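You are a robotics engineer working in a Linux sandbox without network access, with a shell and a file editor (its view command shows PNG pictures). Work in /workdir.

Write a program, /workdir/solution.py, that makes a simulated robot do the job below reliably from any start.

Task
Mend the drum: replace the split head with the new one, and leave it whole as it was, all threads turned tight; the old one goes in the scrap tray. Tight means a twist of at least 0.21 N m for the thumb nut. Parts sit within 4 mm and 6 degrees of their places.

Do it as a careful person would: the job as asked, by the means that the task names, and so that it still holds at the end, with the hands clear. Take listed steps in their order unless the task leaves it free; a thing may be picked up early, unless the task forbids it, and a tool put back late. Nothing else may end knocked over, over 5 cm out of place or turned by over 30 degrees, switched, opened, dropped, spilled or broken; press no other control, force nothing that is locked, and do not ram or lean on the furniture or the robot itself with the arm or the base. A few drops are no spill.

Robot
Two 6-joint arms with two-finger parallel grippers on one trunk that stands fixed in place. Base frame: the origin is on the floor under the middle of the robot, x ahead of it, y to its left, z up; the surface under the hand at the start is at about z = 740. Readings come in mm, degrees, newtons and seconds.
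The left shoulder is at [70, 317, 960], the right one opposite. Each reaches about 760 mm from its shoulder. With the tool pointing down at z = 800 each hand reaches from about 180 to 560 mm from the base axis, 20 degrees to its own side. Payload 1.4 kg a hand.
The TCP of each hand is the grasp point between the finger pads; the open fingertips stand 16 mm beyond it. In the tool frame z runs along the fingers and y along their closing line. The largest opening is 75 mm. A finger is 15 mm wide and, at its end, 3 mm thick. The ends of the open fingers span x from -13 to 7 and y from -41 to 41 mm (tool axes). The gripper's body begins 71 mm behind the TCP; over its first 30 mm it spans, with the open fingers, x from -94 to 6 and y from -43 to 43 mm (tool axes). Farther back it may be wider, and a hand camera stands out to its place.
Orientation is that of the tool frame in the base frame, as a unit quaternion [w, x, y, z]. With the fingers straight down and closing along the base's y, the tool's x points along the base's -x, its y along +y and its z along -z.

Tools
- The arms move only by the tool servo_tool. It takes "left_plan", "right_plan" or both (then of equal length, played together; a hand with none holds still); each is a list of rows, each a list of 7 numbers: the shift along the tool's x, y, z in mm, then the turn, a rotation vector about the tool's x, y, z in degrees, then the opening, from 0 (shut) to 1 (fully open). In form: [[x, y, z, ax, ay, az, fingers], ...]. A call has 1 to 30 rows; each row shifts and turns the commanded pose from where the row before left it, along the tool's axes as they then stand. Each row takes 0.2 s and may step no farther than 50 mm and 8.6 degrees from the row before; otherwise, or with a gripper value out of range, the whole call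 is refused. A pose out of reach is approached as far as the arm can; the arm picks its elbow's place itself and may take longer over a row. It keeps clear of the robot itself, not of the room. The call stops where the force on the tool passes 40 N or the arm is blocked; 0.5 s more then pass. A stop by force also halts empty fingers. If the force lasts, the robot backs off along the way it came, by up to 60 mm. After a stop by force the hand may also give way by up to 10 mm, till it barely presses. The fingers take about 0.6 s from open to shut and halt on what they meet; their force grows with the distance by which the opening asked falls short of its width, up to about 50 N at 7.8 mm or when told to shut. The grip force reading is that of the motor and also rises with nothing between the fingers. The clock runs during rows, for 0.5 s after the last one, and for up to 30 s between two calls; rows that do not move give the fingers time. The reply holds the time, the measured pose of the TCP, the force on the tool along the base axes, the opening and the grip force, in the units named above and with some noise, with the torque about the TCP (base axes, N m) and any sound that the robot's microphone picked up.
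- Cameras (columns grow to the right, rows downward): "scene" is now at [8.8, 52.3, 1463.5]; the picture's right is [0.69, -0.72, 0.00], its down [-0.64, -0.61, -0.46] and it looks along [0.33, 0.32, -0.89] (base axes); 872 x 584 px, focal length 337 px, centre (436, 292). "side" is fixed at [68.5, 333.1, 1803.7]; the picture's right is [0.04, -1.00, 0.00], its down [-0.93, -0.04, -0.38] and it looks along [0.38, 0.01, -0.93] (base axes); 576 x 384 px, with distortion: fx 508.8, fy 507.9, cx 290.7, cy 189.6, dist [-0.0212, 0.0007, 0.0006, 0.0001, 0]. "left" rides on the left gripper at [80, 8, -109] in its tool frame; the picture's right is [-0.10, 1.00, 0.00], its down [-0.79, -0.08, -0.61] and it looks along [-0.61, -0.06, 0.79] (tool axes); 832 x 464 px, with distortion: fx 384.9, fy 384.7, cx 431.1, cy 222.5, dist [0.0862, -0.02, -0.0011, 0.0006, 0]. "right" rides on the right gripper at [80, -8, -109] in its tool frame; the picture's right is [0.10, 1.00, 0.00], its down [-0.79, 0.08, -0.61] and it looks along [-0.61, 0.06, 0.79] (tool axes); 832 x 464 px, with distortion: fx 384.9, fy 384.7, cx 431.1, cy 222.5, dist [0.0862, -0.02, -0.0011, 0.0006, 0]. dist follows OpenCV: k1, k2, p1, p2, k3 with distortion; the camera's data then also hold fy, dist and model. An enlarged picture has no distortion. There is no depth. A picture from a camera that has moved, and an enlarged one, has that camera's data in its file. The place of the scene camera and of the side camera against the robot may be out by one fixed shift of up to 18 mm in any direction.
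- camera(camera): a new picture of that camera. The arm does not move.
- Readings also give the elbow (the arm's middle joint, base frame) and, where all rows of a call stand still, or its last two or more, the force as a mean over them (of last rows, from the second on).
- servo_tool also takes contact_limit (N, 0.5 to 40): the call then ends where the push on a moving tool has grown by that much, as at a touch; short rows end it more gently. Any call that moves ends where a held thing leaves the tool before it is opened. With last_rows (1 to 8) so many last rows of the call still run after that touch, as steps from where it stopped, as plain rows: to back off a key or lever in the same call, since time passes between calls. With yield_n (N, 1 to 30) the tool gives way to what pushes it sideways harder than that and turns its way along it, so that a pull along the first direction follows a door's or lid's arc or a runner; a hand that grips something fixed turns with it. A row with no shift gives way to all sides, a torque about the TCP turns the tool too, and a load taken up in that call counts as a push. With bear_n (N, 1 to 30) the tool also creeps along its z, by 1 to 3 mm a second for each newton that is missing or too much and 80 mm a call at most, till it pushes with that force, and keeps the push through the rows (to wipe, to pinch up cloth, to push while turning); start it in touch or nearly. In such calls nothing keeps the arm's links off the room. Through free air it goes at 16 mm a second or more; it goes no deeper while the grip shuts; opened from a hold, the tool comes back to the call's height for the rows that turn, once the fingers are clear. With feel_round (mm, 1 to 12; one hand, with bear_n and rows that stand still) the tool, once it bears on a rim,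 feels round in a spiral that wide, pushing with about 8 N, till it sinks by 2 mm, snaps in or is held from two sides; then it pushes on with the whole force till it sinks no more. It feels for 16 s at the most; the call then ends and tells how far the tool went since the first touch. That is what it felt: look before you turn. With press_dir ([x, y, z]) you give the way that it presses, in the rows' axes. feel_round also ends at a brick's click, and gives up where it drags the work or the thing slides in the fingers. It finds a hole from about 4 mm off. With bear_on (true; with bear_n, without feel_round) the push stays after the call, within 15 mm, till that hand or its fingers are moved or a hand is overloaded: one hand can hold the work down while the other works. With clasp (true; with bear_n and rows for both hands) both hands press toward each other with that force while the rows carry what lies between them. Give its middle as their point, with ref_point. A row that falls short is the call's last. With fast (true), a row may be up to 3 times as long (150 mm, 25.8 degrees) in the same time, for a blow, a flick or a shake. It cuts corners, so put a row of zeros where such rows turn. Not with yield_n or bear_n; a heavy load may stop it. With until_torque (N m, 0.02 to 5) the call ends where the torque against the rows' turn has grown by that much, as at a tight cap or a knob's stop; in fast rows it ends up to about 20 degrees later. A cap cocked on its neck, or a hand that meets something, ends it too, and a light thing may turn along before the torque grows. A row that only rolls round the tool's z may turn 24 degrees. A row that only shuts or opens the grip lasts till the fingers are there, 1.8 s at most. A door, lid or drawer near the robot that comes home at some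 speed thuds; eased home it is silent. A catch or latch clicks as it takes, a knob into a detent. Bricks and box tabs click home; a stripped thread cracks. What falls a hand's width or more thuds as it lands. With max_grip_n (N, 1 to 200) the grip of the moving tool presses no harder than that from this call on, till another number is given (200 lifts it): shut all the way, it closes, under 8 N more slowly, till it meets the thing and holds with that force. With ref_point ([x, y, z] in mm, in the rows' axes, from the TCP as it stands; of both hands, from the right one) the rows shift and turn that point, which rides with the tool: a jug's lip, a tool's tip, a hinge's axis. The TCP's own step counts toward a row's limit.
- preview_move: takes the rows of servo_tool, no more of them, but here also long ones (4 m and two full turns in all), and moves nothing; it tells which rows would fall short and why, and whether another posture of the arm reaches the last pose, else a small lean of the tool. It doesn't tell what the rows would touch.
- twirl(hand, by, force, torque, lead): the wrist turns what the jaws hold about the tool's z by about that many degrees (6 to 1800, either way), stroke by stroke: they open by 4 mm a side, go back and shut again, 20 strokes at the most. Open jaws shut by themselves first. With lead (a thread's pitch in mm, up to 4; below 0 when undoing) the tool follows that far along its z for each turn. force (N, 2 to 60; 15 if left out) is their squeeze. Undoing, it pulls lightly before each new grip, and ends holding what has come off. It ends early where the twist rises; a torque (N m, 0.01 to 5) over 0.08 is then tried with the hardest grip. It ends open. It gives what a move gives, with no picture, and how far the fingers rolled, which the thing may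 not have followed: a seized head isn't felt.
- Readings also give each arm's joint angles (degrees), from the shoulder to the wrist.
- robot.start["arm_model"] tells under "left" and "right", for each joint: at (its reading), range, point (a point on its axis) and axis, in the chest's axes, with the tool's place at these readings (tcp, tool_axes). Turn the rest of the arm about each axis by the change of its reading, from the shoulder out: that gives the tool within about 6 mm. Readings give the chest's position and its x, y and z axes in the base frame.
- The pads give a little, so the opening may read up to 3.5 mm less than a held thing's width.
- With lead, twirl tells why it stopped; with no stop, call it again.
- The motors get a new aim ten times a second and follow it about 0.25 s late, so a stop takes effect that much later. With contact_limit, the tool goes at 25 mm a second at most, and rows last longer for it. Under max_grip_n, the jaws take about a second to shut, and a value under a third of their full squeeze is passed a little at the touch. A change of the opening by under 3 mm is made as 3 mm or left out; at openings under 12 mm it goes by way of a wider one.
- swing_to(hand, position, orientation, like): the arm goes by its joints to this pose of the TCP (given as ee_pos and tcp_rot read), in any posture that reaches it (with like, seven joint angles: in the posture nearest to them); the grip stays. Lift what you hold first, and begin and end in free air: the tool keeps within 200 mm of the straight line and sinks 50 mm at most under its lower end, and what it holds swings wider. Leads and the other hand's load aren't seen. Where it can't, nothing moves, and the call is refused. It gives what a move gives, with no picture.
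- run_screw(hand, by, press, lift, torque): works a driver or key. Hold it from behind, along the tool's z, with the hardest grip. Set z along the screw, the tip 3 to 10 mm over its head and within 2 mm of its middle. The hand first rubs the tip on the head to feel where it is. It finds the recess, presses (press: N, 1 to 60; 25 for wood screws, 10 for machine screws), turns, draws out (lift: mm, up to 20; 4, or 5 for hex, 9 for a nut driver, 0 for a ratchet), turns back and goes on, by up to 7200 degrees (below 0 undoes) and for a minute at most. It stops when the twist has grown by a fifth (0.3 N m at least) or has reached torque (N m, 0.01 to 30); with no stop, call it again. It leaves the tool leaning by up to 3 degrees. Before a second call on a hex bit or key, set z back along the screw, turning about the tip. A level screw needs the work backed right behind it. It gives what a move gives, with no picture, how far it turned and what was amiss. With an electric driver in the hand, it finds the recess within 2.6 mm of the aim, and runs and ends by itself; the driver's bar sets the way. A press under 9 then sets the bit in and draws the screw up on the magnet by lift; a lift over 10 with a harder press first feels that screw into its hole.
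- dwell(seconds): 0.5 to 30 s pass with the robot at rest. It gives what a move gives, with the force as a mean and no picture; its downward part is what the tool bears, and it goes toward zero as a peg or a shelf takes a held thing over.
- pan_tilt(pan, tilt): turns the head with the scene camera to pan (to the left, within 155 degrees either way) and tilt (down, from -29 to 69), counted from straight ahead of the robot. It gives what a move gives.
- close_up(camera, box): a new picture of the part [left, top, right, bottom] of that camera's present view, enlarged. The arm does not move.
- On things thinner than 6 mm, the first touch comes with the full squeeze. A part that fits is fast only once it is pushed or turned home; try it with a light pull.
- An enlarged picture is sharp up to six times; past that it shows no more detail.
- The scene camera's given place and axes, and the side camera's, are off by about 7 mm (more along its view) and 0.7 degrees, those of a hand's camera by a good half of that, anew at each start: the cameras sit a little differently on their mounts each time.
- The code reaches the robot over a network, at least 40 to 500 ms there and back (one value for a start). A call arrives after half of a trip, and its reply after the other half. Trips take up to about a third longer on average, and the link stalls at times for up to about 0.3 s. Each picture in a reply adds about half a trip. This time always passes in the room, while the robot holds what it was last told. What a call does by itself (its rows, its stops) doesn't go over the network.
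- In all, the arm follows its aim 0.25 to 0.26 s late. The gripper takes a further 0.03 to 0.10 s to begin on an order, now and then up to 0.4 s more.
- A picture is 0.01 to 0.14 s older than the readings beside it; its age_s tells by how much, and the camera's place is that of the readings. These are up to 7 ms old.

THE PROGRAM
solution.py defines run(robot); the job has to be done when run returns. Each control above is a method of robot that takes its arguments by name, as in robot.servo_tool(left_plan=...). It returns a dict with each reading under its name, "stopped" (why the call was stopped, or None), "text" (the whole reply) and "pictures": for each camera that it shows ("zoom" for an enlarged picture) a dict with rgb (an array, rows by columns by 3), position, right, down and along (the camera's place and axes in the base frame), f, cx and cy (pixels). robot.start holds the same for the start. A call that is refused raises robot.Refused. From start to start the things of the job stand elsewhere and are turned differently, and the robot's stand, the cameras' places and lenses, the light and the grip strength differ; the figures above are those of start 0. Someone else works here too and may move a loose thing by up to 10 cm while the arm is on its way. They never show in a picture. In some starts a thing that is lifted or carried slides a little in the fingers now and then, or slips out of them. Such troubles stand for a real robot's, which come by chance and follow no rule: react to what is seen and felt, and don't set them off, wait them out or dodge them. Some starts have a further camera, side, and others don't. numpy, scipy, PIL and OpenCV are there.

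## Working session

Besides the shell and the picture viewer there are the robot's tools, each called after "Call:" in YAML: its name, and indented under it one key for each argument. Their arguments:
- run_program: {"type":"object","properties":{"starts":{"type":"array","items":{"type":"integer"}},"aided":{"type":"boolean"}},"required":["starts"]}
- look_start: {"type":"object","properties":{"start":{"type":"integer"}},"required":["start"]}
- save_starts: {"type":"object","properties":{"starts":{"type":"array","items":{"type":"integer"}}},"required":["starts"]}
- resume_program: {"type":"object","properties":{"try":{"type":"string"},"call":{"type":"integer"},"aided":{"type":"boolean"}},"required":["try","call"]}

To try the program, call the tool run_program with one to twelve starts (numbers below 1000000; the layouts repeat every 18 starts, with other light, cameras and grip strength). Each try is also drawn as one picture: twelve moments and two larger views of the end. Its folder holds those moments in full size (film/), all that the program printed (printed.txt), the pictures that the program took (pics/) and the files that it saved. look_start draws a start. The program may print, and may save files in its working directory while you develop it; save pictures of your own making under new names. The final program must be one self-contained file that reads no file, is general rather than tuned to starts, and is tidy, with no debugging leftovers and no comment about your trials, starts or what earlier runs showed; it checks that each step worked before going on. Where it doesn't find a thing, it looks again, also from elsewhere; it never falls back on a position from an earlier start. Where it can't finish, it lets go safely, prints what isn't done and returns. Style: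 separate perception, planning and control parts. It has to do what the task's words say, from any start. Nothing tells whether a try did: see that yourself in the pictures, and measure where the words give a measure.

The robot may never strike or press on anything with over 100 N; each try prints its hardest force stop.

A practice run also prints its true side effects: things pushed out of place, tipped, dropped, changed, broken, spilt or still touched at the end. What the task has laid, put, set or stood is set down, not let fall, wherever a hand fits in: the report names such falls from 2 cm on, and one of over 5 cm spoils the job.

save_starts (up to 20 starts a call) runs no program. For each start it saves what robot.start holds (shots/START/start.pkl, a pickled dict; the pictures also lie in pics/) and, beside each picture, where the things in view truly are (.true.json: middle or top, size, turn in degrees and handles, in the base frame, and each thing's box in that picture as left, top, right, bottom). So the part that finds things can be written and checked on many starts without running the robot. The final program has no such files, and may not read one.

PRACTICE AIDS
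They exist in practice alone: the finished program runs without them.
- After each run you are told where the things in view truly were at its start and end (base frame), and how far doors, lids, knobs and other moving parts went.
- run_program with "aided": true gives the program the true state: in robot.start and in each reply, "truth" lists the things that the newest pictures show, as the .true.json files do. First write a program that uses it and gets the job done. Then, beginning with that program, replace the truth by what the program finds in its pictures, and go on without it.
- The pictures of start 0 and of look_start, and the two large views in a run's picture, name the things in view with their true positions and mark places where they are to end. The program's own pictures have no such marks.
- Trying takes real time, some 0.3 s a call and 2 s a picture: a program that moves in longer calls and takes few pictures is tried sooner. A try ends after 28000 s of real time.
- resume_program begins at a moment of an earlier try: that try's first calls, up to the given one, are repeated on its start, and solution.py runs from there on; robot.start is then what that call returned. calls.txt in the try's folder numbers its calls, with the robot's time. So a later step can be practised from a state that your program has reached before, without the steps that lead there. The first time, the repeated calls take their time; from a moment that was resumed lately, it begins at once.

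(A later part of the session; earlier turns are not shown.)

Call:
run_program:
  starts: [228,229,230,231,232,233,234,235,236,237,238,239]

```text
start 228: the program ran to its end; ended at 2644 s after 1271 calls; force stops 0; side effects: none; picture: runs/033_start228/film.png
truly, at the start (base frame, mm): new head middle [703.0, 87.0, 779.0], turned -151.0 degrees; drum hoop middle [417.0, 7.0, 821.0], turned -135.0 degrees; thumb nut middle [417.0, -92.0, 831.0], turned -135.0 degrees; thumb nut middle [516.0, 7.0, 831.0], turned -135.0 degrees; thumb nut middle [417.0, 106.0, 831.0], turned -135.0 degrees; thumb nut middle [318.0, 7.0, 831.0], turned -135.0 degrees; split head middle [417.0, 7.0, 809.0], turned -135.0 degrees; scrap tray top [247.0, -248.0, 744.0], turned -139.0 degrees; scrap tray middle [247.0, -248.0, 755.0], turned -139.0 degrees; small drum shell middle [417.0, 7.0, 783.0], turned -135.0 degrees; leaflet middle [592.0, -331.0, 873.0], turned -134.0 degrees
truly, at the end (base frame, mm): new head middle [425.0, 20.0, 809.0], turned 148.0 degrees; drum hoop middle [423.0, 21.0, 821.0], turned -142.0 degrees; thumb nut middle [412.0, -78.0, 830.0], turned -164.0 degrees; thumb nut middle [521.0, 10.0, 830.0], turned 106.0 degrees; thumb nut middle [434.0, 119.0, 830.0], turned -67.0 degrees; thumb nut middle [325.0, 31.0, 830.0], turned -1.0 degrees; split head middle [240.0, -278.0, 752.0], turned -169.0 degrees; scrap tray top [247.0, -248.0, 744.0], turned -139.0 degrees; scrap tray middle [247.0, -248.0, 755.0], turned -139.0 degrees
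Trying again: the fingers did not get round what they should grip
The drum is mended.

start 229: the program ran to its end; ended at 2172 s after 1223 calls; force stops 0; side effects: none; picture: runs/033_start229/film.png
truly, at the start (base frame, mm): new head middle [722.0, 194.0, 779.0], turned -140.0 degrees; drum hoop middle [417.0, 7.0, 821.0], turned -135.0 degrees; thumb nut middle [417.0, -92.0, 831.0], turned -135.0 degrees; thumb nut middle [516.0, 7.0, 831.0], turned -135.0 degrees; thumb nut middle [417.0, 106.0, 831.0], turned -135.0 degrees; thumb nut middle [318.0, 7.0, 831.0], turned -135.0 degrees; split head middle [417.0, 7.0, 809.0], turned -135.0 degrees; scrap tray top [225.0, -284.0, 744.0], turned -132.0 degrees; small drum shell middle [417.0, 7.0, 783.0], turned -135.0 degrees; scrap tray middle [225.0, -284.0, 755.0], turned -132.0 degrees; leaflet middle [708.0, -251.0, 873.0], turned -131.0 degrees
truly, at the end (base frame, mm): new head middle [423.0, 8.0, 809.0], turned -169.0 degrees; drum hoop middle [422.0, 9.0, 821.0], turned -144.0 degrees; thumb nut middle [408.0, -89.0, 830.0], turned 165.0 degrees; thumb nut middle [522.0, -7.0, 830.0], turned 150.0 degrees; thumb nut middle [440.0, 106.0, 830.0], turned -48.0 degrees; thumb nut middle [326.0, 25.0, 830.0], turned 145.0 degrees; split head middle [227.0, -312.0, 752.0], turned 179.0 degrees; scrap tray top [225.0, -284.0, 744.0], turned -132.0 degrees; scrap tray middle [225.0, -284.0, 755.0], turned -132.0 degrees
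The drum is mended.

start 230: the program ran to its end; ended at 2158 s after 1237 calls; force stops 0; side effects: none; picture: runs/033_start230/film.png
truly, at the start (base frame, mm): new head middle [648.0, 164.0, 779.0], turned -116.0 degrees; drum hoop middle [417.0, 7.0, 821.0], turned -135.0 degrees; thumb nut middle [417.0, -92.0, 831.0], turned -135.0 degrees; thumb nut middle [516.0, 7.0, 831.0], turned -135.0 degrees; thumb nut middle [417.0, 106.0, 831.0], turned -135.0 degrees; thumb nut middle [318.0, 7.0, 831.0], turned -135.0 degrees; split head middle [417.0, 7.0, 809.0], turned -135.0 degrees; scrap tray top [327.0, -246.0, 744.0], turned -127.0 degrees; small drum shell middle [417.0, 7.0, 783.0], turned -135.0 degrees; scrap tray middle [327.0, -246.0, 755.0], turned -127.0 degrees; leaflet middle [609.0, -318.0, 873.0], turned -136.0 degrees
truly, at the end (base frame, mm): new head middle [417.0, 19.0, 809.0], turned -164.0 degrees; drum hoop middle [417.0, 20.0, 821.0], turned -150.0 degrees; thumb nut middle [392.0, -77.0, 830.0], turned 156.0 degrees; thumb nut middle [514.0, -7.0, 830.0], turned 160.0 degrees; thumb nut middle [445.0, 114.0, 830.0], turned -18.0 degrees; thumb nut middle [323.0, 45.0, 830.0], turned 90.0 degrees; split head middle [332.0, -259.0, 752.0], turned -163.0 degrees; scrap tray top [327.0, -246.0, 744.0], turned -127.0 degrees
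The drum is mended.

start 231: the program ran to its end; ended at 2102 s after 1202 calls; force stops 0; side effects: none; picture: runs/033_start231/film.png
truly, at the start (base frame, mm): new head middle [669.0, 97.0, 779.0], turned -127.0 degrees; drum hoop middle [417.0, 7.0, 821.0], turned -135.0 degrees; thumb nut middle [417.0, -92.0, 831.0], turned -135.0 degrees; thumb nut middle [516.0, 7.0, 831.0], turned -135.0 degrees; thumb nut middle [417.0, 106.0, 831.0], turned -135.0 degrees; thumb nut middle [318.0, 7.0, 831.0], turned -135.0 degrees; split head middle [417.0, 7.0, 809.0], turned -135.0 degrees; scrap tray top [249.0, -262.0, 744.0], turned -125.0 degrees; scrap tray middle [249.0, -262.0, 755.0], turned -125.0 degrees; small drum shell middle [417.0, 7.0, 783.0], turned -135.0 degrees
truly, at the end (base frame, mm): new head middle [424.0, 4.0, 809.0], turned 161.0 degrees; drum hoop middle [423.0, 4.0, 821.0], turned -138.0 degrees; thumb nut middle [419.0, -94.0, 830.0], turned -132.0 degrees; thumb nut middle [523.0, -1.0, 830.0], turned 51.0 degrees; thumb nut middle [430.0, 103.0, 830.0], turned 72.0 degrees; thumb nut middle [326.0, 10.0, 830.0], turned 102.0 degrees; split head middle [237.0, -283.0, 752.0], turned -152.0 degrees; scrap tray top [249.0, -262.0, 744.0], turned -125.0 degrees; scrap tray middle [249.0, -262.0, 755.0], turned -125.0 degrees
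The drum is mended.

start 232: the program ran to its end; ended at 2292 s after 1205 calls; force stops 0; side effects: none; picture: runs/033_start232/film.png
truly, at the start (base frame, mm): new head middle [711.0, 149.0, 779.0], turned -158.0 degrees; drum hoop middle [417.0, 7.0, 821.0], turned -135.0 degrees; thumb nut middle [417.0, -92.0, 831.0], turned -135.0 degrees; thumb nut middle [516.0, 7.0, 831.0], turned -135.0 degrees; thumb nut middle [417.0, 106.0, 831.0], turned -135.0 degrees; thumb nut middle [318.0, 7.0, 831.0], turned -135.0 degrees; split head middle [417.0, 7.0, 809.0], turned -135.0 degrees; scrap tray top [313.0, -261.0, 744.0], turned -133.0 degrees; small drum shell middle [417.0, 7.0, 783.0], turned -135.0 degrees; scrap tray middle [313.0, -261.0, 755.0], turned -133.0 degrees; leaflet middle [668.0, -307.0, 873.0], turned -133.0 degrees
truly, at the end (base frame, mm): new head middle [424.0, 12.0, 809.0], turned 152.0 degrees; drum hoop middle [424.0, 12.0, 821.0], turned -137.0 degrees; thumb nut middle [420.0, -85.0, 830.0], turned 98.0 degrees; thumb nut middle [521.0, 11.0, 830.0], turned 144.0 degrees; thumb nut middle [425.0, 113.0, 830.0], turned 63.0 degrees; thumb nut middle [323.0, 16.0, 830.0], turned -45.0 degrees; split head middle [312.0, -232.0, 752.0], turned -115.0 degrees; scrap tray top [313.0, -261.0, 744.0], turned -133.0 degrees; scrap tray middle [313.0, -261.0, 755.0], turned -133.0 degrees
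The drum is mended.

start 233: the program ran to its end; ended at 2128 s after 1206 calls; force stops 0; side effects: none; picture: runs/033_start233/film.png
truly, at the start (base frame, mm): new head middle [685.0, 51.0, 779.0], turned -103.0 degrees; drum hoop middle [382.0, -99.0, 821.0], turned -135.0 degrees; thumb nut middle [382.0, -198.0, 831.0], turned -135.0 degrees; thumb nut middle [481.0, -99.0, 831.0], turned -135.0 degrees; thumb nut middle [382.0, 0.0, 831.0], turned -135.0 degrees; thumb nut middle [283.0, -99.0, 831.0], turned -135.0 degrees; split head middle [382.0, -99.0, 809.0], turned -135.0 degrees; scrap tray top [230.0, -413.0, 744.0], turned -140.0 degrees; small drum shell middle [382.0, -99.0, 783.0], turned -135.0 degrees; scrap tray middle [230.0, -413.0, 755.0], turned -140.0 degrees; leaflet middle [689.0, -321.0, 873.0], turned -136.0 degrees
truly, at the end (base frame, mm): new head middle [379.0, -101.0, 809.0], turned -141.0 degrees; drum hoop middle [380.0, -102.0, 821.0], turned -136.0 degrees; thumb nut middle [379.0, -199.0, 830.0], turned 151.0 degrees; thumb nut middle [479.0, -101.0, 830.0], turned 106.0 degrees; thumb nut middle [381.0, -1.0, 830.0], turned 20.0 degrees; thumb nut middle [281.0, -99.0, 830.0], turned 45.0 degrees; split head middle [245.0, -409.0, 752.0], turned -153.0 degrees; scrap tray top [226.0, -416.0, 744.0], turned -139.0 degrees; scrap tray middle [226.0, -416.0, 755.0], turned -139.0 degrees
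Trying again: the second nut is not seen where it was
Trying again: the fingers did not get round what they should grip
The drum is mended.

start 234: the program ran to its end; ended at 1959 s after 1160 calls; force stops 0; side effects: none; picture: runs/033_start234/film.png
truly, at the start (base frame, mm): new head middle [545.0, 660.0, 779.0], turned -63.0 degrees; drum hoop middle [390.0, 350.0, 821.0], turned -90.0 degrees; thumb nut middle [460.0, 280.0, 831.0], turned -90.0 degrees; thumb nut middle [460.0, 420.0, 831.0], turned -90.0 degrees; thumb nut middle [320.0, 420.0, 831.0], turned -90.0 degrees; thumb nut middle [320.0, 280.0, 831.0], turned -90.0 degrees; split head middle [390.0, 350.0, 809.0], turned -90.0 degrees; scrap tray top [451.0, 56.0, 744.0], turned -92.0 degrees; scrap tray middle [451.0, 56.0, 755.0], turned -92.0 degrees; small drum shell middle [390.0, 350.0, 783.0], turned -90.0 degrees
truly, at the end (base frame, mm): new head middle [382.0, 335.0, 809.0], turned -111.0 degrees; drum hoop middle [381.0, 336.0, 821.0], turned -88.0 degrees; thumb nut middle [455.0, 268.0, 830.0], turned 96.0 degrees; thumb nut middle [448.0, 408.0, 830.0], turned -84.0 degrees; thumb nut middle [308.0, 401.0, 830.0], turned -28.0 degrees; thumb nut middle [315.0, 262.0, 830.0], turned 110.0 degrees; split head middle [465.0, 72.0, 752.0], turned -109.0 degrees; scrap tray top [451.0, 56.0, 744.0], turned -92.0 degrees; small drum shell middle [382.0, 335.0, 783.0], turned -87.0 degrees
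The drum is mended.

start 235: the program ran to its end; ended at 2528 s after 1300 calls; force stops 0; side effects: none; picture: runs/033_start235/film.png
truly, at the start (base frame, mm): new head middle [609.0, 120.0, 779.0], turned -131.0 degrees; drum hoop middle [417.0, 7.0, 821.0], turned -135.0 degrees; thumb nut middle [417.0, -92.0, 831.0], turned -135.0 degrees; thumb nut middle [516.0, 7.0, 831.0], turned -135.0 degrees; thumb nut middle [417.0, 106.0, 831.0], turned -135.0 degrees; thumb nut middle [318.0, 7.0, 831.0], turned -135.0 degrees; split head middle [417.0, 7.0, 809.0], turned -135.0 degrees; scrap tray top [258.0, -286.0, 744.0], turned -137.0 degrees; small drum shell middle [417.0, 7.0, 783.0], turned -135.0 degrees; scrap tray middle [258.0, -286.0, 755.0], turned -137.0 degrees
truly, at the end (base frame, mm): new head middle [422.0, 19.0, 809.0], turned -170.0 degrees; drum hoop middle [422.0, 20.0, 821.0], turned -146.0 degrees; thumb nut middle [404.0, -79.0, 830.0], turned 63.0 degrees; thumb nut middle [520.0, -1.0, 830.0], turned 41.0 degrees; thumb nut middle [442.0, 116.0, 830.0], turned 19.0 degrees; thumb nut middle [326.0, 38.0, 830.0], turned 72.0 degrees; split head middle [248.0, -312.0, 752.0], turned -173.0 degrees; scrap tray top [258.0, -286.0, 744.0], turned -137.0 degrees; scrap tray middle [258.0, -286.0, 755.0], turned -137.0 degrees
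Trying again: stopped in row 12 (left hand): the held thing left the tool; the commanded pose is now the measured one
Trying again: stopped in row 12 (left hand): the held thing left the tool; the commanded pose is now the measured one
The drum is mended.

start 236: the program ran to its end; ended at 2733 s after 1410 calls; force stops 0; side effects: none; picture: runs/033_start236/film.png
truly, at the start (base frame, mm): new head middle [409.0, 398.0, 779.0], turned -10.0 degrees; drum hoop middle [488.0, 64.0, 821.0], turned -45.0 degrees; thumb nut middle [587.0, 64.0, 831.0], turned -45.0 degrees; thumb nut middle [488.0, 163.0, 831.0], turned -45.0 degrees; thumb nut middle [389.0, 64.0, 831.0], turned -45.0 degrees; thumb nut middle [488.0, -35.0, 831.0], turned -45.0 degrees; split head middle [488.0, 64.0, 809.0], turned -45.0 degrees; scrap tray top [739.0, -88.0, 744.0], turned -42.0 degrees; small drum shell middle [488.0, 64.0, 783.0], turned -45.0 degrees
truly, at the end (base frame, mm): new head middle [500.0, 75.0, 809.0], turned -36.0 degrees; drum hoop middle [501.0, 75.0, 821.0], turned -49.0 degrees; thumb nut middle [600.0, 66.0, 830.0], turned -164.0 degrees; thumb nut middle [508.0, 172.0, 830.0], turned 99.0 degrees; thumb nut middle [402.0, 81.0, 830.0], turned -131.0 degrees; thumb nut middle [493.0, -25.0, 830.0], turned -138.0 degrees; split head middle [774.0, -87.0, 752.0], turned -114.0 degrees; scrap tray top [739.0, -88.0, 744.0], turned -42.0 degrees; head rest middle [409.0, 398.0, 762.0], turned -10.0 degrees; harmonica middle [-201.0, -739.0, 860.0], turned 125.0 degrees
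The drum is mended.

start 237: the program ran to its end; ended at 1463 s after 790 calls; force stops 0; side effects: none; picture: runs/033_start237/film.png
truly, at the start (base frame, mm): new head middle [689.0, 92.0, 779.0], turned -117.0 degrees; drum hoop middle [417.0, 7.0, 821.0], turned -135.0 degrees; thumb nut middle [417.0, -92.0, 831.0], turned -135.0 degrees; thumb nut middle [516.0, 7.0, 831.0], turned -135.0 degrees; thumb nut middle [417.0, 106.0, 831.0], turned -135.0 degrees; thumb nut middle [318.0, 7.0, 831.0], turned -135.0 degrees; split head middle [417.0, 7.0, 809.0], turned -135.0 degrees; scrap tray top [243.0, -276.0, 744.0], turned -144.0 degrees; small drum shell middle [417.0, 7.0, 783.0], turned -135.0 degrees; scrap tray middle [243.0, -276.0, 755.0], turned -144.0 degrees; head rest middle [689.0, 92.0, 762.0], turned -117.0 degrees
truly, at the end (base frame, mm): new head middle [420.0, 5.0, 809.0], turned -153.0 degrees; drum hoop middle [421.0, 6.0, 821.0], turned -135.0 degrees; thumb nut middle [419.0, -95.0, 831.0], turned -97.0 degrees; thumb nut middle [536.0, 98.0, 758.0], turned -129.0 degrees; thumb nut middle [420.0, 103.0, 831.0], turned 129.0 degrees; thumb nut middle [501.0, 195.0, 752.0], turned -171.0 degrees; split head middle [235.0, -306.0, 752.0], turned -174.0 degrees; scrap tray top [243.0, -276.0, 744.0], turned -144.0 degrees; scrap tray middle [243.0, -276.0, 755.0], turned -144.0 degrees
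Trying again: the second nut is not seen where it was
Trying again: the fingers did not get round what they should grip
Trying again: there is no place for the second nut
Trying again: there is no place for the second nut
Trying again: there is no place for the second nut
Trying again: there is no place for the second nut
Trying again: there is no place for the second nut
Trying again: there is no place for the second nut
Trying again: there is no place for the second nut
Stopped because there is no place for the second nut. Not done: put the thumb nuts back, tighten the thumb nuts, leave the drum in its place, check the drum.

start 238: the program ran to its end; ended at 2126 s after 1218 calls; force stops 0; side effects: none; picture: runs/033_start238/film.png
truly, at the start (base frame, mm): new head middle [641.0, 64.0, 779.0], turned -154.0 degrees; drum hoop middle [382.0, -28.0, 821.0], turned -135.0 degrees; thumb nut middle [382.0, -127.0, 831.0], turned -135.0 degrees; thumb nut middle [481.0, -28.0, 831.0], turned -135.0 degrees; thumb nut middle [382.0, 71.0, 831.0], turned -135.0 degrees; thumb nut middle [283.0, -28.0, 831.0], turned -135.0 degrees; split head middle [382.0, -28.0, 809.0], turned -135.0 degrees; scrap tray top [262.0, -305.0, 744.0], turned -161.0 degrees; scrap tray middle [262.0, -305.0, 755.0], turned -161.0 degrees; small drum shell middle [382.0, -28.0, 783.0], turned -135.0 degrees; leaflet middle [706.0, -272.0, 873.0], turned -135.0 degrees
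truly, at the end (base frame, mm): new head middle [391.0, -19.0, 809.0], turned 130.0 degrees; drum hoop middle [392.0, -19.0, 821.0], turned -140.0 degrees; thumb nut middle [382.0, -118.0, 830.0], turned 142.0 degrees; thumb nut middle [491.0, -30.0, 830.0], turned 99.0 degrees; thumb nut middle [402.0, 79.0, 830.0], turned 141.0 degrees; thumb nut middle [294.0, -10.0, 830.0], turned 100.0 degrees; split head middle [255.0, -334.0, 752.0], turned -137.0 degrees; scrap tray top [262.0, -305.0, 744.0], turned -161.0 degrees; scrap tray middle [262.0, -305.0, 755.0], turned -161.0 degrees
The drum is mended.

start 239: the program ran to its end; ended at 2158 s after 1145 calls; force stops 0; side effects: none; picture: runs/033_start239/film.png
truly, at the start (base frame, mm): new head middle [682.0, 12.0, 779.0], turned -157.0 degrees; drum hoop middle [346.0, -64.0, 821.0], turned -135.0 degrees; thumb nut middle [347.0, -163.0, 831.0], turned -135.0 degrees; thumb nut middle [445.0, -64.0, 831.0], turned -135.0 degrees; thumb nut middle [346.0, 35.0, 831.0], turned -135.0 degrees; thumb nut middle [247.0, -64.0, 831.0], turned -135.0 degrees; split head middle [346.0, -64.0, 809.0], turned -135.0 degrees; scrap tray top [295.0, -348.0, 744.0], turned -123.0 degrees; small drum shell middle [346.0, -64.0, 783.0], turned -135.0 degrees; scrap tray middle [295.0, -348.0, 755.0], turned -123.0 degrees; leaflet middle [672.0, -327.0, 873.0], turned -135.0 degrees
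truly, at the end (base frame, mm): new head middle [336.0, -82.0, 809.0], turned 151.0 degrees; drum hoop middle [334.0, -82.0, 821.0], turned -135.0 degrees; thumb nut middle [335.0, -182.0, 830.0], turned 161.0 degrees; thumb nut middle [434.0, -84.0, 830.0], turned 38.0 degrees; thumb nut middle [336.0, 16.0, 830.0], turned 54.0 degrees; thumb nut middle [236.0, -83.0, 830.0], turned 63.0 degrees; split head middle [294.0, -377.0, 752.0], turned -119.0 degrees; scrap tray top [295.0, -347.0, 744.0], turned -123.0 degrees; scrap tray middle [295.0, -347.0, 755.0], turned -123.0 degrees
Trying again: the drum turns along with the fourth nut
The drum is mended.
```

```bash
cd /workdir && for r in runs/033_*; do echo -n "${r#runs/} "; grep PROOF $r/notes.txt | sed 's/PROOF //; s/\] \[.*/]/' | tr '\n' ' '; echo -n " draws $(grep -c DRAWN $r/notes.txt) slide $(grep -c SLIDE $r/notes.txt) nudge $(grep -c NUDGE $r/notes.txt) "; grep astray $r/notes.txt | head -1 | cut -c1-40;  done; echo; for r in runs/033_*; do grep MISHAP $r/notes.txt | sed "s/^/${r#runs/033_} /" | cut -c1-220; done
```

```text
033_start228 3 [0.46 0.37] 0 [0.46 0.37] 1 [0.39 0.32] 2 [0.4 0.3]  draws 12 slide 0 nudge 0 astray [ 5.93 13.38] -6.200056660067253
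033_start229 2 [0.48 0.37] 0 [0.3  0.32] 1 [0.45 0.39] 3 [0.42 0.36]  draws 12 slide 0 nudge 0 astray [ 1.57 -7.02] -9.239658042338341
033_start230 0 [0.38 0.38] 3 [0.42 0.38] 1 [0.34 0.37] 2 [0.47 0.37]  draws 12 slide 0 nudge 0 astray [ 1.97 11.73] -15.244630156670956
033_start231 2 [0.38 0.35] 0 [0.35 0.32] 1 [0.47 0.26] 3 [0.43 0.39]  draws 12 slide 0 nudge 0 astray [-3.44 -8.37] -3.5442990225644047
033_start232 3 [0.42 0.36] 0 [0.33 0.29] 1 [0.39 0.35] 2 [0.45 0.28]  draws 12 slide 0 nudge 0 astray [5.74 6.03] -1.3223709163559503
033_start233 0 [0.44 0.3 ] 1 [0.45 0.34] 2 [0.36 0.39] 3 [0.5  0.36]  draws 12 slide 0 nudge 0 astray [-2.24 -1.68] -0.765491041683405
033_start234 0 [0.41 0.32] 1 [0.43 0.29] 2 [0.35 0.3 ] 3 [0.45 0.38]  draws 14 slide 0 nudge 0 astray [-16.9   -5.23] 3.063908424868480
033_start235 3 [0.33 0.39] 0 [0.39 0.38] 1 [0.5  0.31] 2 [0.33 0.28]  draws 12 slide 0 nudge 0 astray [ 5.16 10.92] -9.993859808372694
033_start236 3 [0.59 0.34] 0 [0.32 0.33] 1 [0.44 0.33] 2 [0.44 0.38]  draws 12 slide 0 nudge 0 astray [13.87 11.24] -5.294834636739838
033_start237  draws 0 slide 0 nudge 0 033_start238 2 [0.3  0.28] 3 [0.49 0.43] 0 [0.43 0.36] 1 [0.18 0.21]  draws 14 slide 0 nudge 0 astray [  7.06 -11.53] -4.39371687987847
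033_start239 1 [0.37 0.31] 2 [0.52 0.36] 3 [0.3  0.24] 0 [0.46 0.33]  draws 12 slide 1 nudge 0 astray [-29.3    8.97] 7.652242569434251

start228 MISHAP # 687 settle < regrip < run_down < fit_nuts | the fingers did not get round what they should grip
start233 MISHAP # 355 confirm < set_down < stand < remove_nuts | the second nut is not seen where it was
start233 MISHAP # 395 settle < pick_up < stand < remove_nuts | the fingers did not get round what they should grip
start235 MISHAP # 546 _send < play < glide < hoist < take < take_hoop < fit_hoop | stopped in row 12 (left hand): the held thing left the tool; the commanded pose is now the measured one
start235 MISHAP # 572 _send < play < glide < hoist < take < take_hoop < fit_hoop | stopped in row 12 (left hand): the held thing left the tool; the commanded pose is now the measured one
start237 MISHAP # 612 confirm < pick_up < fetch < fit_nuts | the second nut is not seen where it was
start237 MISHAP # 653 settle < pick_up < fetch < fit_nuts | the fingers did not get round what they should grip
start237 MISHAP # 763 needed < set_down < fetch < fit_nuts | there is no place for the second nut
start237 MISHAP # 767 needed < set_down < fetch < fit_nuts | there is no place for the second nut
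start237 MISHAP # 770 needed < set_down < fetch < fit_nuts | there is no place for the second nut
start237 MISHAP # 773 needed < set_down < fetch < fit_nuts | there is no place for the second nut
start237 MISHAP # 776 needed < set_down < fetch < fit_nuts | there is no place for the second nut
start237 MISHAP # 779 needed < set_down < fetch < fit_nuts | there is no place for the second nut
start237 MISHAP # 782 needed < set_down < fetch < fit_nuts | there is no place for the second nut
start239 MISHAP # 311 loosen < take_off < remove_nuts | the drum turns along with the fourth nut
```

```bash
cd /workdir && grep "DRAWN\|PROOF\|twist 8\|^NUT" runs/033_start238/notes.txt | tail -34 | cut -c1-200; grep -n "PROOF 1" -B14 runs/033_start238/notes.txt | cut -c1-200
```

```text
DRAWN 2 0.34 [0.03, 0.02, 0.06, 0.12, 0.22, 0.28, 0.32, 0.39] drum -0.6
NUT 0 left 0 -140 70 t 1246.6
DRAWN 0 0.34 [0.09, 0.05, 0.17, 0.19, 0.23, 0.23, 0.27, 0.25, 0.37] drum -1.6
NUT 1 left 0 -160 50 t 1653.5
DRAWN 1 0.34 [0.07, 0.08, 0.08, 0.11, 0.29, 0.42] drum -0.9
NUT 3 right 36 -37 98 t 1612.8
DRAWN 3 0.34 [0.02, 0.1, 0.09, 0.09, 0.09, 0.08, 0.08, 0.02, 0.08, 0.07, 0.06, 0.08, 0.05, 0.04, 0.09, 0.09, 0.1, 0.1, 0.11, 0.08, 0.1, 0.16, 0.09, 0.04, 0.09, 0.07, 0.07, 0.08, 0.11, 0.05, 0.07, 0.08
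NUT 2 right 0 -78 132 t 1824.9
DRAWN 2 0.34 [0.44] drum 0.0
   twist 8 -0.27  
DRAWN 2 0.46 [0.42] drum -4.1
NUT 0 left 0 -139 71 t 1695.4
DRAWN 0 0.34 [0.3, 0.3, 0.48] drum -0.3
   twist 8 -0.26  
DRAWN 0 0.46 [0.19] drum -3.0
DRAWN 0 0.34 [0.45] drum 0.0
   twist 8 -0.29  
DRAWN 0 0.46 [0.33, 0.35] drum -2.5
NUT 1 left 0 -159 51 t 1912.2
DRAWN 1 0.34 [0.39] drum 0.0
   twist 8 -0.32  
DRAWN 1 0.46 [0.47] drum 0.0
NUT 3 right 36 -32 98 t 1863.6
DRAWN 3 0.34 [0.2, 0.28, 0.32, 0.46] drum -0.4
   twist 8 -0.28  
DRAWN 3 0.46 [0.44, 0.51] drum -1.3
NUT 2 right 0 -76 134 t 2000.7
PROOF 2 [0.3  0.28] [0.3  0.24]
NUT 3 right 36 -33 97 t 2027.0
PROOF 3 [0.49 0.43] [0.45 0.44]
NUT 0 left 0 -137 73 t 1948.4
PROOF 0 [0.43 0.36] [0.49 0.37]
NUT 1 left 0 -157 53 t 2088.5
PROOF 1 [0.18 0.21] [0.26 0.26]
1235-  core l 0 # 1201 sup 0.72 n 188 sur 3 d [ 1.1 -0.7  0.1  0.3]
1236- look drum l 0.4 # 1204 sup 0.48 n 839 sur 1 d [ 0.4 -0.3 -0.3  0.1] est [393. -15.] 84.2 
1237-  core l 0 # 1204 sup 0.67 n 297 sur 0 d [-0.2 -0.1  0.1  0. ]
1238-   settle miss [ 0.55 -1.71 -0.3 ] lead [0. 0. 0.]
1239-   stroke 3.6 -> 0.01  homing [-0.25 -0.42] end miss [-0.53  0.12 -0.3 ] w 27.4 Mz -0.18 F [ 2.7 -4.   1.1]
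1240-   twist 5 -0.18  
1241-   stroke 1.5 -> 0.01  homing [-0.15 -0.25] end miss [0.61 0.19 0.31] w 27.4 Mz -0.21 F [-4.   5.1 -0.6]
1242-   twist 3 -0.21  
1243-   stroke -2.9 -> 0.01  homing [-0.25 -0.42] end miss [ 0.1  -1.78  0.3 ] w 27.4 Mz 0.26 F [-2.9  4.8 -0.7]
1244-   twist -5 0.26  
1245-   stroke -0.9 -> 0.00  homing [-0.15 -0.25] end miss [-0.71 -1.74 -0.21] w 27.4 Mz 0.26 F [ 3.6 -2.9  1.2]
1246-   twist -3 0.26  
1247- look drum l 0.4 # 1214 sup 0.47 n 778 sur 2 d [ 1.  -0.8  0.6  0.1] est [393. -15.] 84.3 
1248-  core l 0 # 1214 sup 0.66 n 258 sur 2 d [-0.2  0.1  0.4 -0.1]
1249:PROOF 1 [0.18 0.21] [0.26 0.26]
```

```bash
cd /workdir && grep -n "PICK\|spot\|MISHAP\|fallen\|held\|look .*nut\|CHECKPOINT" runs/033_start237/notes.txt | sed -n '/CHECKPOINT 6/,$p' | cut -c1-190 | head -70; sed -n 98,137p src/45_plans.py; sed -n 161,225p src/45_plans.py
```

```text
488:CHECKPOINT 6 526 put the thumb nuts back t 994.1 real 1328
489:PICK first nut left -18 16 32.7 tilt 0
492: look first nut l 0.4 # 529 sup 0.53 n 109 sur 0 d [-0.8 -0.7 -0.  -0. ] est [472.6 162.3] 40.0 
494: held first nut # 533 sup 0.66 n 89 moved [ 0.3 -0.   0.4 -0.5 -0.1  0. ] tilt 0.6 w 28.2 est [472.5 162.2 790.6] 
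501: held first nut # 539 sup 0.71 n 87 moved [-0.  -0.   0.   0.3  0.2 -0. ] tilt 0.5 w 28.2 est [416.8 104.9 869.3] 
504: held first nut # 542 sup 0.70 n 90 moved [ 0.1  0.  -0.1 -0.2  0.   0. ] tilt 0.3 w 28.2 est [416.1 104.7 836. ] 
558:PICK second nut left -31 16 32.7 tilt 0
561: look second nut l 0.4 # 611 sup 0.17 n 106 sur 8 d [ 3.9  2.3 -0.5  0.2] est [ 339.  -112.3] 31.3 
562: look second nut l 6 # 611 sup 0.27 n 112 sur 5 d [12.4 -7.4  0.2  0.1] est [ 339.  -112.3] 31.3 
563: look second nut s 0.4 # 612 sup 0.00 n 0 sur 0 d [ 0.2 -0.   0.   0. ] est [ 339.  -112.3] 31.3 
564: look second nut s 6 # 612 sup 0.00 n 0 sur 0 d [ 0.4 -0.5  0.   0. ] est [ 339.  -112.3] 31.3 
565:MISHAP # 612 confirm < pick_up < fetch < fit_nuts | the second nut is not seen where it was
571: look fourth nut s 0.4 # 623 sup 0.72 n 106 sur 3 d [-0.3 -1.8 -0.5 -0. ] est [536.  100.3] -71.2 
572: look third nut s 0.4 # 625 sup 0.70 n 104 sur 3 d [ 1.4 -2.3 -0.3 -0. ] est [ 496.  -149.5] -138.6 
574: fallen second nut # 629 sup 0.75 n 146 sur 0 est [ 375.1 -122.3  755.2] tilt 180 toward -179 
575: fallen second nut # 630 sup 0.74 n 146 sur 0 est [ 373.2 -121.8  758.8] tilt 180 toward -150 
576:PICK second nut right 30 45 8.0 tilt 180
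579: fallen second nut # 633 sup 0.61 n 147 sur 0 est [ 372.7 -121.7  759. ] tilt 179 toward 24 
581: held second nut # 637 sup 0.50 n 68 moved [-0.1 -0.1  0.4  0.2  0.2 -0. ] tilt 178.7 w 11.8 est [ 372.9 -122.3  793.5] 
582:  spot [ 352. -126.  740.] -49 True lean -137
585: held second nut # 640 sup 0.67 n 69 moved [-0.   0.1  0.  -0.4  0.6  0. ] tilt 108.5 w 11.8 est [ 351.4 -128.6  778. ] 
587: fallen second nut # 645 sup 0.86 n 139 sur 4 est [ 358.9 -133.4  752.6] tilt 70 toward 130 
588:PICK second nut right 310 27 30.700000000000003 tilt 70
591: fallen second nut # 648 sup 0.46 n 73 sur 0 est [ 360.8 -134.5  751.6] tilt 71 toward 131 
597:MISHAP # 653 settle < pick_up < fetch < fit_nuts | the fingers did not get round what they should grip
603: look fourth nut s 0.4 # 664 sup 0.72 n 106 sur 0 d [-0.1 -0.3 -0.2 -0. ] est [535.3 100.1] -71.2 
604: look third nut s 0.4 # 666 sup 0.69 n 104 sur 0 d [ 0.2 -0.2 -0.1 -0. ] est [ 494.8 -149.1] -138.6 
606: fallen second nut # 670 sup 0.74 n 127 sur 0 est [ 361.1 -132.8  752.4] tilt 71 toward 130 
607:PICK third nut right 19 16 32.7 tilt 0
611: look third nut r 0.4 # 674 sup 0.53 n 110 sur 1 d [-1.1 -0.8  0.5  0.1] est [ 494.7 -149.1] -138.6 
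613: held third nut # 678 sup 0.65 n 86 moved [ 0.7  0.  -0.4  0.3 -0.2 -0. ] tilt 0.6 w 28.2 est [ 491.6 -150.7  790.6] 
620: held third nut # 684 sup 0.72 n 87 moved [ 0.2  0.  -0.2 -0.2  0.   0. ] tilt 0.2 w 28.2 est [415.5 -93.7 868.7] 
623: held third nut # 687 sup 0.74 n 84 moved [ 0.1  0.  -0.   0.3 -0.3 -0. ] tilt 0.2 w 28.2 est [415.6 -92.6 836.9] 
679:PICK second nut left 310 18 30.700000000000003 tilt 71
682: fallen second nut # 759 sup 0.38 n 94 sur 1 est [ 359.2 -131.4  751.7] tilt 76 toward 130 
684: held second nut # 763 sup 0.60 n 38 moved [-3.4  0.  -1.9 -0.  -0.1 -0. ] tilt 76.3 w 27.8 est [ 359.3 -133.6  786.5] 
685:MISHAP # 763 needed < set_down < fetch < fit_nuts | there is no place for the second nut
688:MISHAP # 767 needed < set_down < fetch < fit_nuts | there is no place for the second nut
691:MISHAP # 770 needed < set_down < fetch < fit_nuts | there is no place for the second nut
694:MISHAP # 773 needed < set_down < fetch < fit_nuts | there is no place for the second nut
699:MISHAP # 776 needed < set_down < fetch < fit_nuts | there is no place for the second nut
704:MISHAP # 779 needed < set_down < fetch < fit_nuts | there is no place for the second nut
709:MISHAP # 782 needed < set_down < fetch < fit_nuts | there is no place for the second nut
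def plan_fetch(world, reaches, i):
    """A pinch on a standing nut with which it can be lowered over its rod; None if there is none.
    The arm that will turn the nut is preferred, and a lean at which its camera sees the barrel."""
    turner = getattr(plan_strokes(world, reaches, i), "side", None)
    for reach in sorted(reaches, key=lambda reach: reach.side != turner):
        line = heading(world.place(NUTS[i])[:3, 3] - reach.kin.base)
        for lean in (16, 8, 24, 32, 0, -10):
            pinches = [Pinch(reach.side, line + aside, lean) for aside in ASIDE]
            ease = pinch_ease(world, reach, NUTS[i], pinches)
            if ease.max() > 3 and plan_slip(world, reach, i, inv(nut_grip(np.zeros(3), 0, lean))) is not None:
                return pinches[np.argmax(ease > min(ease.max() - 1, 10))]
    return None


def plan_righting(world, reaches, name):
    """The pinch on a nut, however it lies, that leaves it nearest to upright in the hand; None if there is none."""
    nut, options = world.pose(name), []
    for reach in reaches:
        line = heading(nut[:3, 3] - reach.kin.base)
        azimuths = line + np.array(ASIDE) if abs(nut[2, 2]) >= 0.95 else heading(nut[:, 2]) + np.array([0, 180])
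        height = BARREL_GRIP if tilt_of(nut) > 120 else KNOB_GRIP - 2
        pinches = [Pinch(reach.side, azimuth, lean, height) for azimuth in azimuths for lean in range(-45, 46, 3)]
        for pinch, ease in zip(pinches, pinch_ease(world, reach, name, pinches)):
            lean = held_lean(inv(pinch.pose(nut)) @ nut)
            if ease > 1.5 and abs(lean) < 140:
                options.append((abs(lean - 3) - min(ease, 6), pinch))
    return min(options, key=lambda option: option[0])[1] if options else None


def plan_any_pinch(world, reaches, name):
    """The freest pinch on a nut at whatever angle to its axis; None if there is none."""
    nut, options = world.pose(name), []
    for reach in reaches:
        height = BARREL_GRIP if tilt_of(nut) > 120 else KNOB_FOOT - 3
        pinches = [Pinch(reach.side, azimuth, lean, height, False) for azimuth in range(0, 360, 15) for lean in range(-9, 46, 6)]
        options += zip(pinch_ease(world, reach, name, pinches), pinches)
    ease, pinch = max(options, key=lambda option: option[0])
    return pinch if ease > 0 else None


def free_places(world, radius, height, near, keep_out=()):
    """Bare places on the table for a round thing, the handiest first; keep_out holds balls that the arms need."""
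    places = np.dstack([TopView.GRID, np.full(TopView.CELLS, TABLE)])[::3, ::3].reshape(-1, 3)
    edge = TopView.lookup(world.table, world.on_map(places)) - radius
    bare = (edge > 12) & (np.abs(apply(inv(world.place("tray")), places)).max(1) > TRAY_HALF)
    places, edge = places[bare], edge[bare]
    balls = np.column_stack([places + 15 * UP, np.full(len(places), radius)])
    gap = np.minimum(world.clearance(balls, ["table"]), body_clearance(balls)) - 35
    for x in (x for x in keep_out if x[2] - x[3] < TABLE + height + 40):
        beside = np.hypot(*(places - x[:3]).T[:2]) - radius
        gap = np.minimum(gap, corner_distance(beside - 15, x[2] - TABLE - height) - x[3] - 12)
    cost = np.linalg.norm(places - near, axis=1) - 3 * np.minimum(edge, 70) - 3 * np.minimum(gap, 30) - 12 * np.minimum(gap, 0)
    return places[gap > -25][np.argsort(cost[gap > -25])]


def spots(reach, places, grips, width, apart=80.0):
    """Yields places where a held thing can be set down, well apart, each with the tool pose for it.
    grips(place) lists the tool poses to choose from."""
    places = places[np.linalg.norm(places - reach.kin.base, axis=1) < 760]
    while len(places):
        poses = np.array(grips(places[0]))
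        ease = np.minimum(reach.ease(poses, width, ["table"]), reach.ease(shift(z=50) @ poses, width))
        ease *= reach.holding().ease(poses, width) > 2
        if ease.max() > 8:
            yield places[0], poses[np.argmax(ease > min(ease.max() - 1, 12))]
        places = places[np.linalg.norm(places - places[0], axis=1) > (apart if ease.max() > 8 else 15)]


def plan_nut_spot(world, reach, load_pose, near, keep_out):
    """(place, azimuth, lying) for setting a held nut down; None if there is no place. A nut that the hand cannot
    stand upright is laid across the arm's line, from where a second pinch can."""
    places = free_places(world, KNOB_RADIUS + 10, NUT_HEIGHT, near, keep_out)
    for lying, asides in ((False, ASIDE), (True, (-80, 80, -55, 55, -105, 105))):
        def grips(place):
            return [carrying(load_pose, place, heading(place - reach.kin.base) + aside, lying) for aside in asides]
        if abs(abs(held_lean(load_pose)) - 90 * lying) < 55:
            for place, T in spots(reach, places, grips, NUT_WIDE + 5):
                return place, heading(T[:, 1]) - 90, lying
    return None


# --- the hoop

HOOP_CLEAR = 24.0                       # opening at which the fingers pass on both sides of the hoop's wall
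FITTED = ("drum", "fitted hoop", *(f"knob {i}" for i in range(4)))


def hoop_grips(lean):
    """Tool poses in the hoop's frame that pinch its wall from above between two ears, the best first."""
    at = shift(HOOP_WALL, 0, 10.5 + 5 * np.sin(np.radians(lean)))
    return np.array([quarter @ turn(z=45 + aside) @ at @ tool_turn(way, lean) @ shift(*-TIPS)
                     for aside in (0, -15, 15) for way in (90, -90) for quarter in QUARTERS])


def hoop_ease(reach, poses, ignore):
    return np.minimum(reach.ease(poses, HOOP_CLEAR, ignore), reach.ease(shift(z=45) @ poses, HOOP_CLEAR, ignore))


def hoop_merit(world, reach, poses, eye):
    """How well tool poses suit the hoop on the drum: they are free, and the scene camera sees past the arm."""
    ease = hoop_ease(reach, poses, FITTED)
    hidden = reach.hidden_share(shift(z=25) @ poses, apply(world.place("drum", ROD_TOP), HOOP.rim), eye)
    return np.where(ease > 5, ease - 30 * hidden, -np.inf)
```

```bash
cd /workdir && sed -n 1,50p src/45_plans.py; sed -n 586,600p runs/033_start237/notes.txt | cut -c1-170; sed -n 676,716p runs/033_start237/notes.txt | cut -c1-170; grep -n "second nut\|spot" runs/033_start237/notes.txt | head -20 | cut -c1-170
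```

```text
# ======================================================================================
# Planning: grips, strokes and parking places
# ======================================================================================

PINCH = np.array([-1.0, 0.0, 10.0])     # where the pads take a small thing, in the tool's frame
TIPS = np.array([0.5, 0.0, 16.0])       # the middle between the fingertips
KNOB_GRIP, BARREL_GRIP = 32.7, 8.0      # heights of the pinch over a nut's foot
NUT_CLEAR, NUT_WIDE = 42.0, 55.0        # openings at which the fingers pass round a knob on its rod, and on the table
ASIDE = (0, -25, 25, -50, 50, -80, 80)  # turns of a hand away from its arm's own line, the handiest first


def nut_grip(foot, azimuth, lean):
    return shift(*(foot + KNOB_GRIP * UP)) @ tool_turn(azimuth, lean) @ shift(*-PINCH)


def held_lean(load_pose):
    """The lean of the hand at which a nut that it holds is upright."""
    return np.degrees(np.arctan2(-load_pose[0, 2], -load_pose[2, 2]))


def carrying(load_pose, place, azimuth, lying=False):
    """The tool pose that has a held nut standing, or lying along the azimuth, at a place."""
    lean = held_lean(load_pose)
    R = tool_turn(azimuth, max(lean - 90 * np.sign(lean), -28) if lying else lean)
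    if not lying:
        R = turn(*np.degrees(np.cross((R @ load_pose)[:3, 2], UP))) @ R
    nut = R @ load_pose
    return shift(*(place - np.r_[middle_of(NUT, nut)[:2], apply(nut, NUT.rim)[:, 2].min()])) @ R


class Pinch:
    """How a loose nut is taken: by which arm, at what azimuth and lean of the hand, and how far from its foot.
    A square pinch closes across the axis of a nut that lies on its side."""

    def __init__(self, side, azimuth, lean, height=KNOB_GRIP, square=True):
        self.side, self.azimuth, self.lean, self.height, self.square = side, azimuth, lean, height, square

    def pose(self, nut):
        squaring = wrap(heading(nut[:, 2]) - self.azimuth, 180) * (self.square and abs(nut[2, 2]) < 0.95)
        return shift(*apply(nut, self.height * UP)) @ tool_turn(self.azimuth + squaring, self.lean) @ shift(*-PINCH)

    def held(self, T):
        """A nut's pose in the tool's frame once the fingers have closed; a square pinch centres and straightens it."""
        if not self.square:
            return T
        return shift(*(apply(T, self.height * UP) * [1, 0, 1])) @ inv(tool_turn(0, held_lean(T))) @ shift(z=-self.height)


   lower 6.0 miss [-1.21  0.33 -0.4 ] F [-3.1 -0.9  3.7]
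 fallen second nut # 645 sup 0.86 n 139 sur 4 est [ 358.9 -133.4  752.6] tilt 70 toward 130 
PICK second nut right 310 27 30.700000000000003 tilt 70
   route 1 32.0
   travel r miss [ 0.06 -0.22 -0.1   0.34 -0.14  0.26] fr [0.25 0.72 0.46 0.43 0.39 0.29] sag [-0.05  0.1  -0.23  0.11  0.   -0.03]
 fallen second nut # 648 sup 0.46 n 73 sur 0 est [ 360.8 -134.5  751.6] tilt 71 toward 131 
   settle miss [ -7.57  -0.81 -15.03] lead [0 0 0]
   settle miss [ -7.38  -0.67 -14.68] lead [2.27 0.24 4.51]
   settle miss [ -5.81  -0.31 -15.23] lead [4.49 0.45 7.  ]
   settle miss [ -5.3   -0.21 -15.48] lead [6.23 0.54 7.  ]
   settle miss [ 3.88 -6.57  4.63] lead [7.  0.6 7. ]
MISHAP # 653 settle < pick_up < fetch < fit_nuts | the fingers did not get round what they should grip
   route 0 32.0
   travel r miss [ 0.15  0.06  0.34 -0.32 -0.2   0.14] fr [0.23 0.8  0.48 0.47 0.36 0.27] sag [-0.03  0.16 -0.16  0.01 -0.02 -0.01]
 look drum s 0.4 # 660 sup 0.41 n 976 sur 2 d [ 2.4 -1.7  0.5 -0. ] est [416.6   6. ] 89.2 
  core r 0 # 753 sup 0.64 n 237 sur 3 d [-1.8  0.9 -0.1 -0.6]
   route 1 32.0
   travel r miss [-0.16 -0.02  0.8  -0.48  0.65 -0.43] fr [0.25 0.79 0.52 0.39 0.25 0.39] sag [-0.01  0.08 -0.14  0.02  0.03 -0.  ]
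PICK second nut left 310 18 30.700000000000003 tilt 71
   route 1 32.0
   travel l miss [ 0.13  0.57 -1.19  1.27 -0.01  0.01] fr [0.22 0.73 0.44 0.33 0.3  0.36] sag [ 0.06  0.08 -0.2  -0.06 -0.05  0.06]
 fallen second nut # 759 sup 0.38 n 94 sur 1 est [ 359.2 -131.4  751.7] tilt 76 toward 130 
   settle miss [-0.25 -1.1  -1.08] lead [0 0 0]
 held second nut # 763 sup 0.60 n 38 moved [-3.4  0.  -1.9 -0.  -0.1 -0. ] tilt 76.3 w 27.8 est [ 359.3 -133.6  786.5] 
MISHAP # 763 needed < set_down < fetch < fit_nuts | there is no place for the second nut
 look drum s 0.4 # 767 sup 0.42 n 74 sur 1 d [ 2.4  0.4 -0.  -0.5] est [418.3   4.2] 89.6 
  core s 0 # 767 sup 0.70 n 22 sur 0 d [-0.1  0.6 -0.   0.2]
MISHAP # 767 needed < set_down < fetch < fit_nuts | there is no place for the second nut
 look drum s 0.4 # 770 sup 0.41 n 100 sur 0 d [ 0.9 -0.5 -0.  -0.4] est [417.4   5.5] 89.4 
  core s 0 # 770 sup 0.70 n 36 sur 0 d [-0.5  0.4 -0.   0.3]
MISHAP # 770 needed < set_down < fetch < fit_nuts | there is no place for the second nut
 look drum s 0.4 # 773 sup 0.37 n 143 sur 1 d [ 0.9 -0.6 -0.1 -0.4] est [417.3   5.5] 89.5 
  core s 0 # 773 sup 0.62 n 45 sur 0 d [-0.4  0.3 -0.   0.3]
MISHAP # 773 needed < set_down < fetch < fit_nuts | there is no place for the second nut
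 look drum s 0.4 # 776 sup 0.36 n 156 sur 1 d [ 0.1  0.  -0.  -1. ] est [417.4   5.6] 89.5 
 look drum s 6 # 776 sup 0.36 n 153 sur 0 d [ 0.9 -0.7 -0.1 -0.4] est [417.4   5.6] 89.5 
 look drum s 40 # 776 sup 0.36 n 155 sur 0 d [ 0.  0. -0. -1.] est [417.4   5.6] 89.5 
  core s 0 # 776 sup 0.64 n 46 sur 1 d [-0.1  0.  -0.   0.6]
MISHAP # 776 needed < set_down < fetch < fit_nuts | there is no place for the second nut
 look drum s 0.4 # 779 sup 0.35 n 164 sur 1 d [ 0.1 -0.1 -0.1 -0.9] est [417.3   5.6] 89.5 
 look drum s 6 # 779 sup 0.35 n 163 sur 0 d [ 0.  -0.  -0.1 -1. ] est [417.3   5.6] 89.5 
 look drum s 40 # 779 sup 0.35 n 163 sur 0 d [ 0.  -0.  -0.1 -1. ] est [417.3   5.6] 89.5 
  core s 0 # 779 sup 0.64 n 47 sur 1 d [-0.  -0.   0.   0.6]
MISHAP # 779 needed < set_down < fetch < fit_nuts | there is no place for the second nut
 look drum s 0.4 # 782 sup 0.32 n 198 sur 1 d [ 0.1 -0.1 -0.1 -1. ] est [417.4   5.6] 89.5 
 look drum s 6 # 782 sup 0.33 n 186 sur 0 d [ 2.1 -1.  -0.3  0.2] est [417.4   5.6] 89.5 
 look drum s 40 # 782 sup 0.35 n 181 sur 0 d [ 2.8 -1.6 -0.1  0.6] est [417.4   5.6] 89.5 
  core s 0 # 782 sup 0.62 n 54 sur 1 d [ 0.1 -0.   0.   0.7]
MISHAP # 782 needed < set_down < fetch < fit_nuts | there is no place for the second nut
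   anchor moved [-0.04  0.42 -1.03  0.78  0.06 -0.08]
   route 1 32.0
   travel l miss [-0.26 -0.25  0.37 -0.19  0.14 -0.09] fr [0.18 0.78 0.46 0.36 0.28 0.35] sag [ 0.04  0.05 -0.2  -0.04 -0.03  0.05]
   lower 6.0 miss [ 2.24  0.5  -0.64] F [-1.3  0.7  3.4]
   route 0 32.0
   travel l miss [ 0.16  0.28 -0.09  0.2   0.06  0.14] fr [0.2  0.74 0.45 0.39 0.29 0.32] sag [ 0.05  0.08 -0.21 -0.02 -0.03  0.06]
END t 1463.0 real 1963 cpu 128 {'swing_to': (55, 69), 'servo_tool': (511, 1490), 'pan_tilt': (21, 32), 'camera': (146, 143), 'close_up': (57, 58)}
107:  spot [472. 162. 740.] -19 False lean 0
168: held second nut # 184 sup 0.69 n 62 moved [-0.3  0.9 -0.4  0.4  0.6 -0. ] tilt 0.8 w 28.2 est [311.2  14.  866.6] 
171:  spot [ 340. -114.  740.] -136 False lean 1
174: held second nut # 188 sup 0.49 n 62 moved [-0.2  0.   0.4 -0.1 -0.  -0. ] tilt 0.8 w 28.2 est [ 340.6 -115.2  781.1] 
176: look second nut l 0.4 # 193 sup 0.67 n 85 sur 1 d [-0.6 -0.4  0.5 -0. ] est [ 339.8 -112.5] 31.3 
277:  spot [532. 102. 740.] -48 False lean 35
369:  spot [ 496. -150.  740.] 44 False lean -0
558:PICK second nut left -31 16 32.7 tilt 0
561: look second nut l 0.4 # 611 sup 0.17 n 106 sur 8 d [ 3.9  2.3 -0.5  0.2] est [ 339.  -112.3] 31.3 
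562: look second nut l 6 # 611 sup 0.27 n 112 sur 5 d [12.4 -7.4  0.2  0.1] est [ 339.  -112.3] 31.3 
563: look second nut s 0.4 # 612 sup 0.00 n 0 sur 0 d [ 0.2 -0.   0.   0. ] est [ 339.  -112.3] 31.3 
564: look second nut s 6 # 612 sup 0.00 n 0 sur 0 d [ 0.4 -0.5  0.   0. ] est [ 339.  -112.3] 31.3 
565:MISHAP # 612 confirm < pick_up < fetch < fit_nuts | the second nut is not seen where it was
574: fallen second nut # 629 sup 0.75 n 146 sur 0 est [ 375.1 -122.3  755.2] tilt 180 toward -179 
575: fallen second nut # 630 sup 0.74 n 146 sur 0 est [ 373.2 -121.8  758.8] tilt 180 toward -150 
576:PICK second nut right 30 45 8.0 tilt 180
579: fallen second nut # 633 sup 0.61 n 147 sur 0 est [ 372.7 -121.7  759. ] tilt 179 toward 24 
581: held second nut # 637 sup 0.50 n 68 moved [-0.1 -0.1  0.4  0.2  0.2 -0. ] tilt 178.7 w 11.8 est [ 372.9 -122.3  793.5] 
582:  spot [ 352. -126.  740.] -49 True lean -137
585: held second nut # 640 sup 0.67 n 69 moved [-0.   0.1  0.  -0.4  0.6  0. ] tilt 108.5 w 11.8 est [ 351.4 -128.6  778. ] 
```

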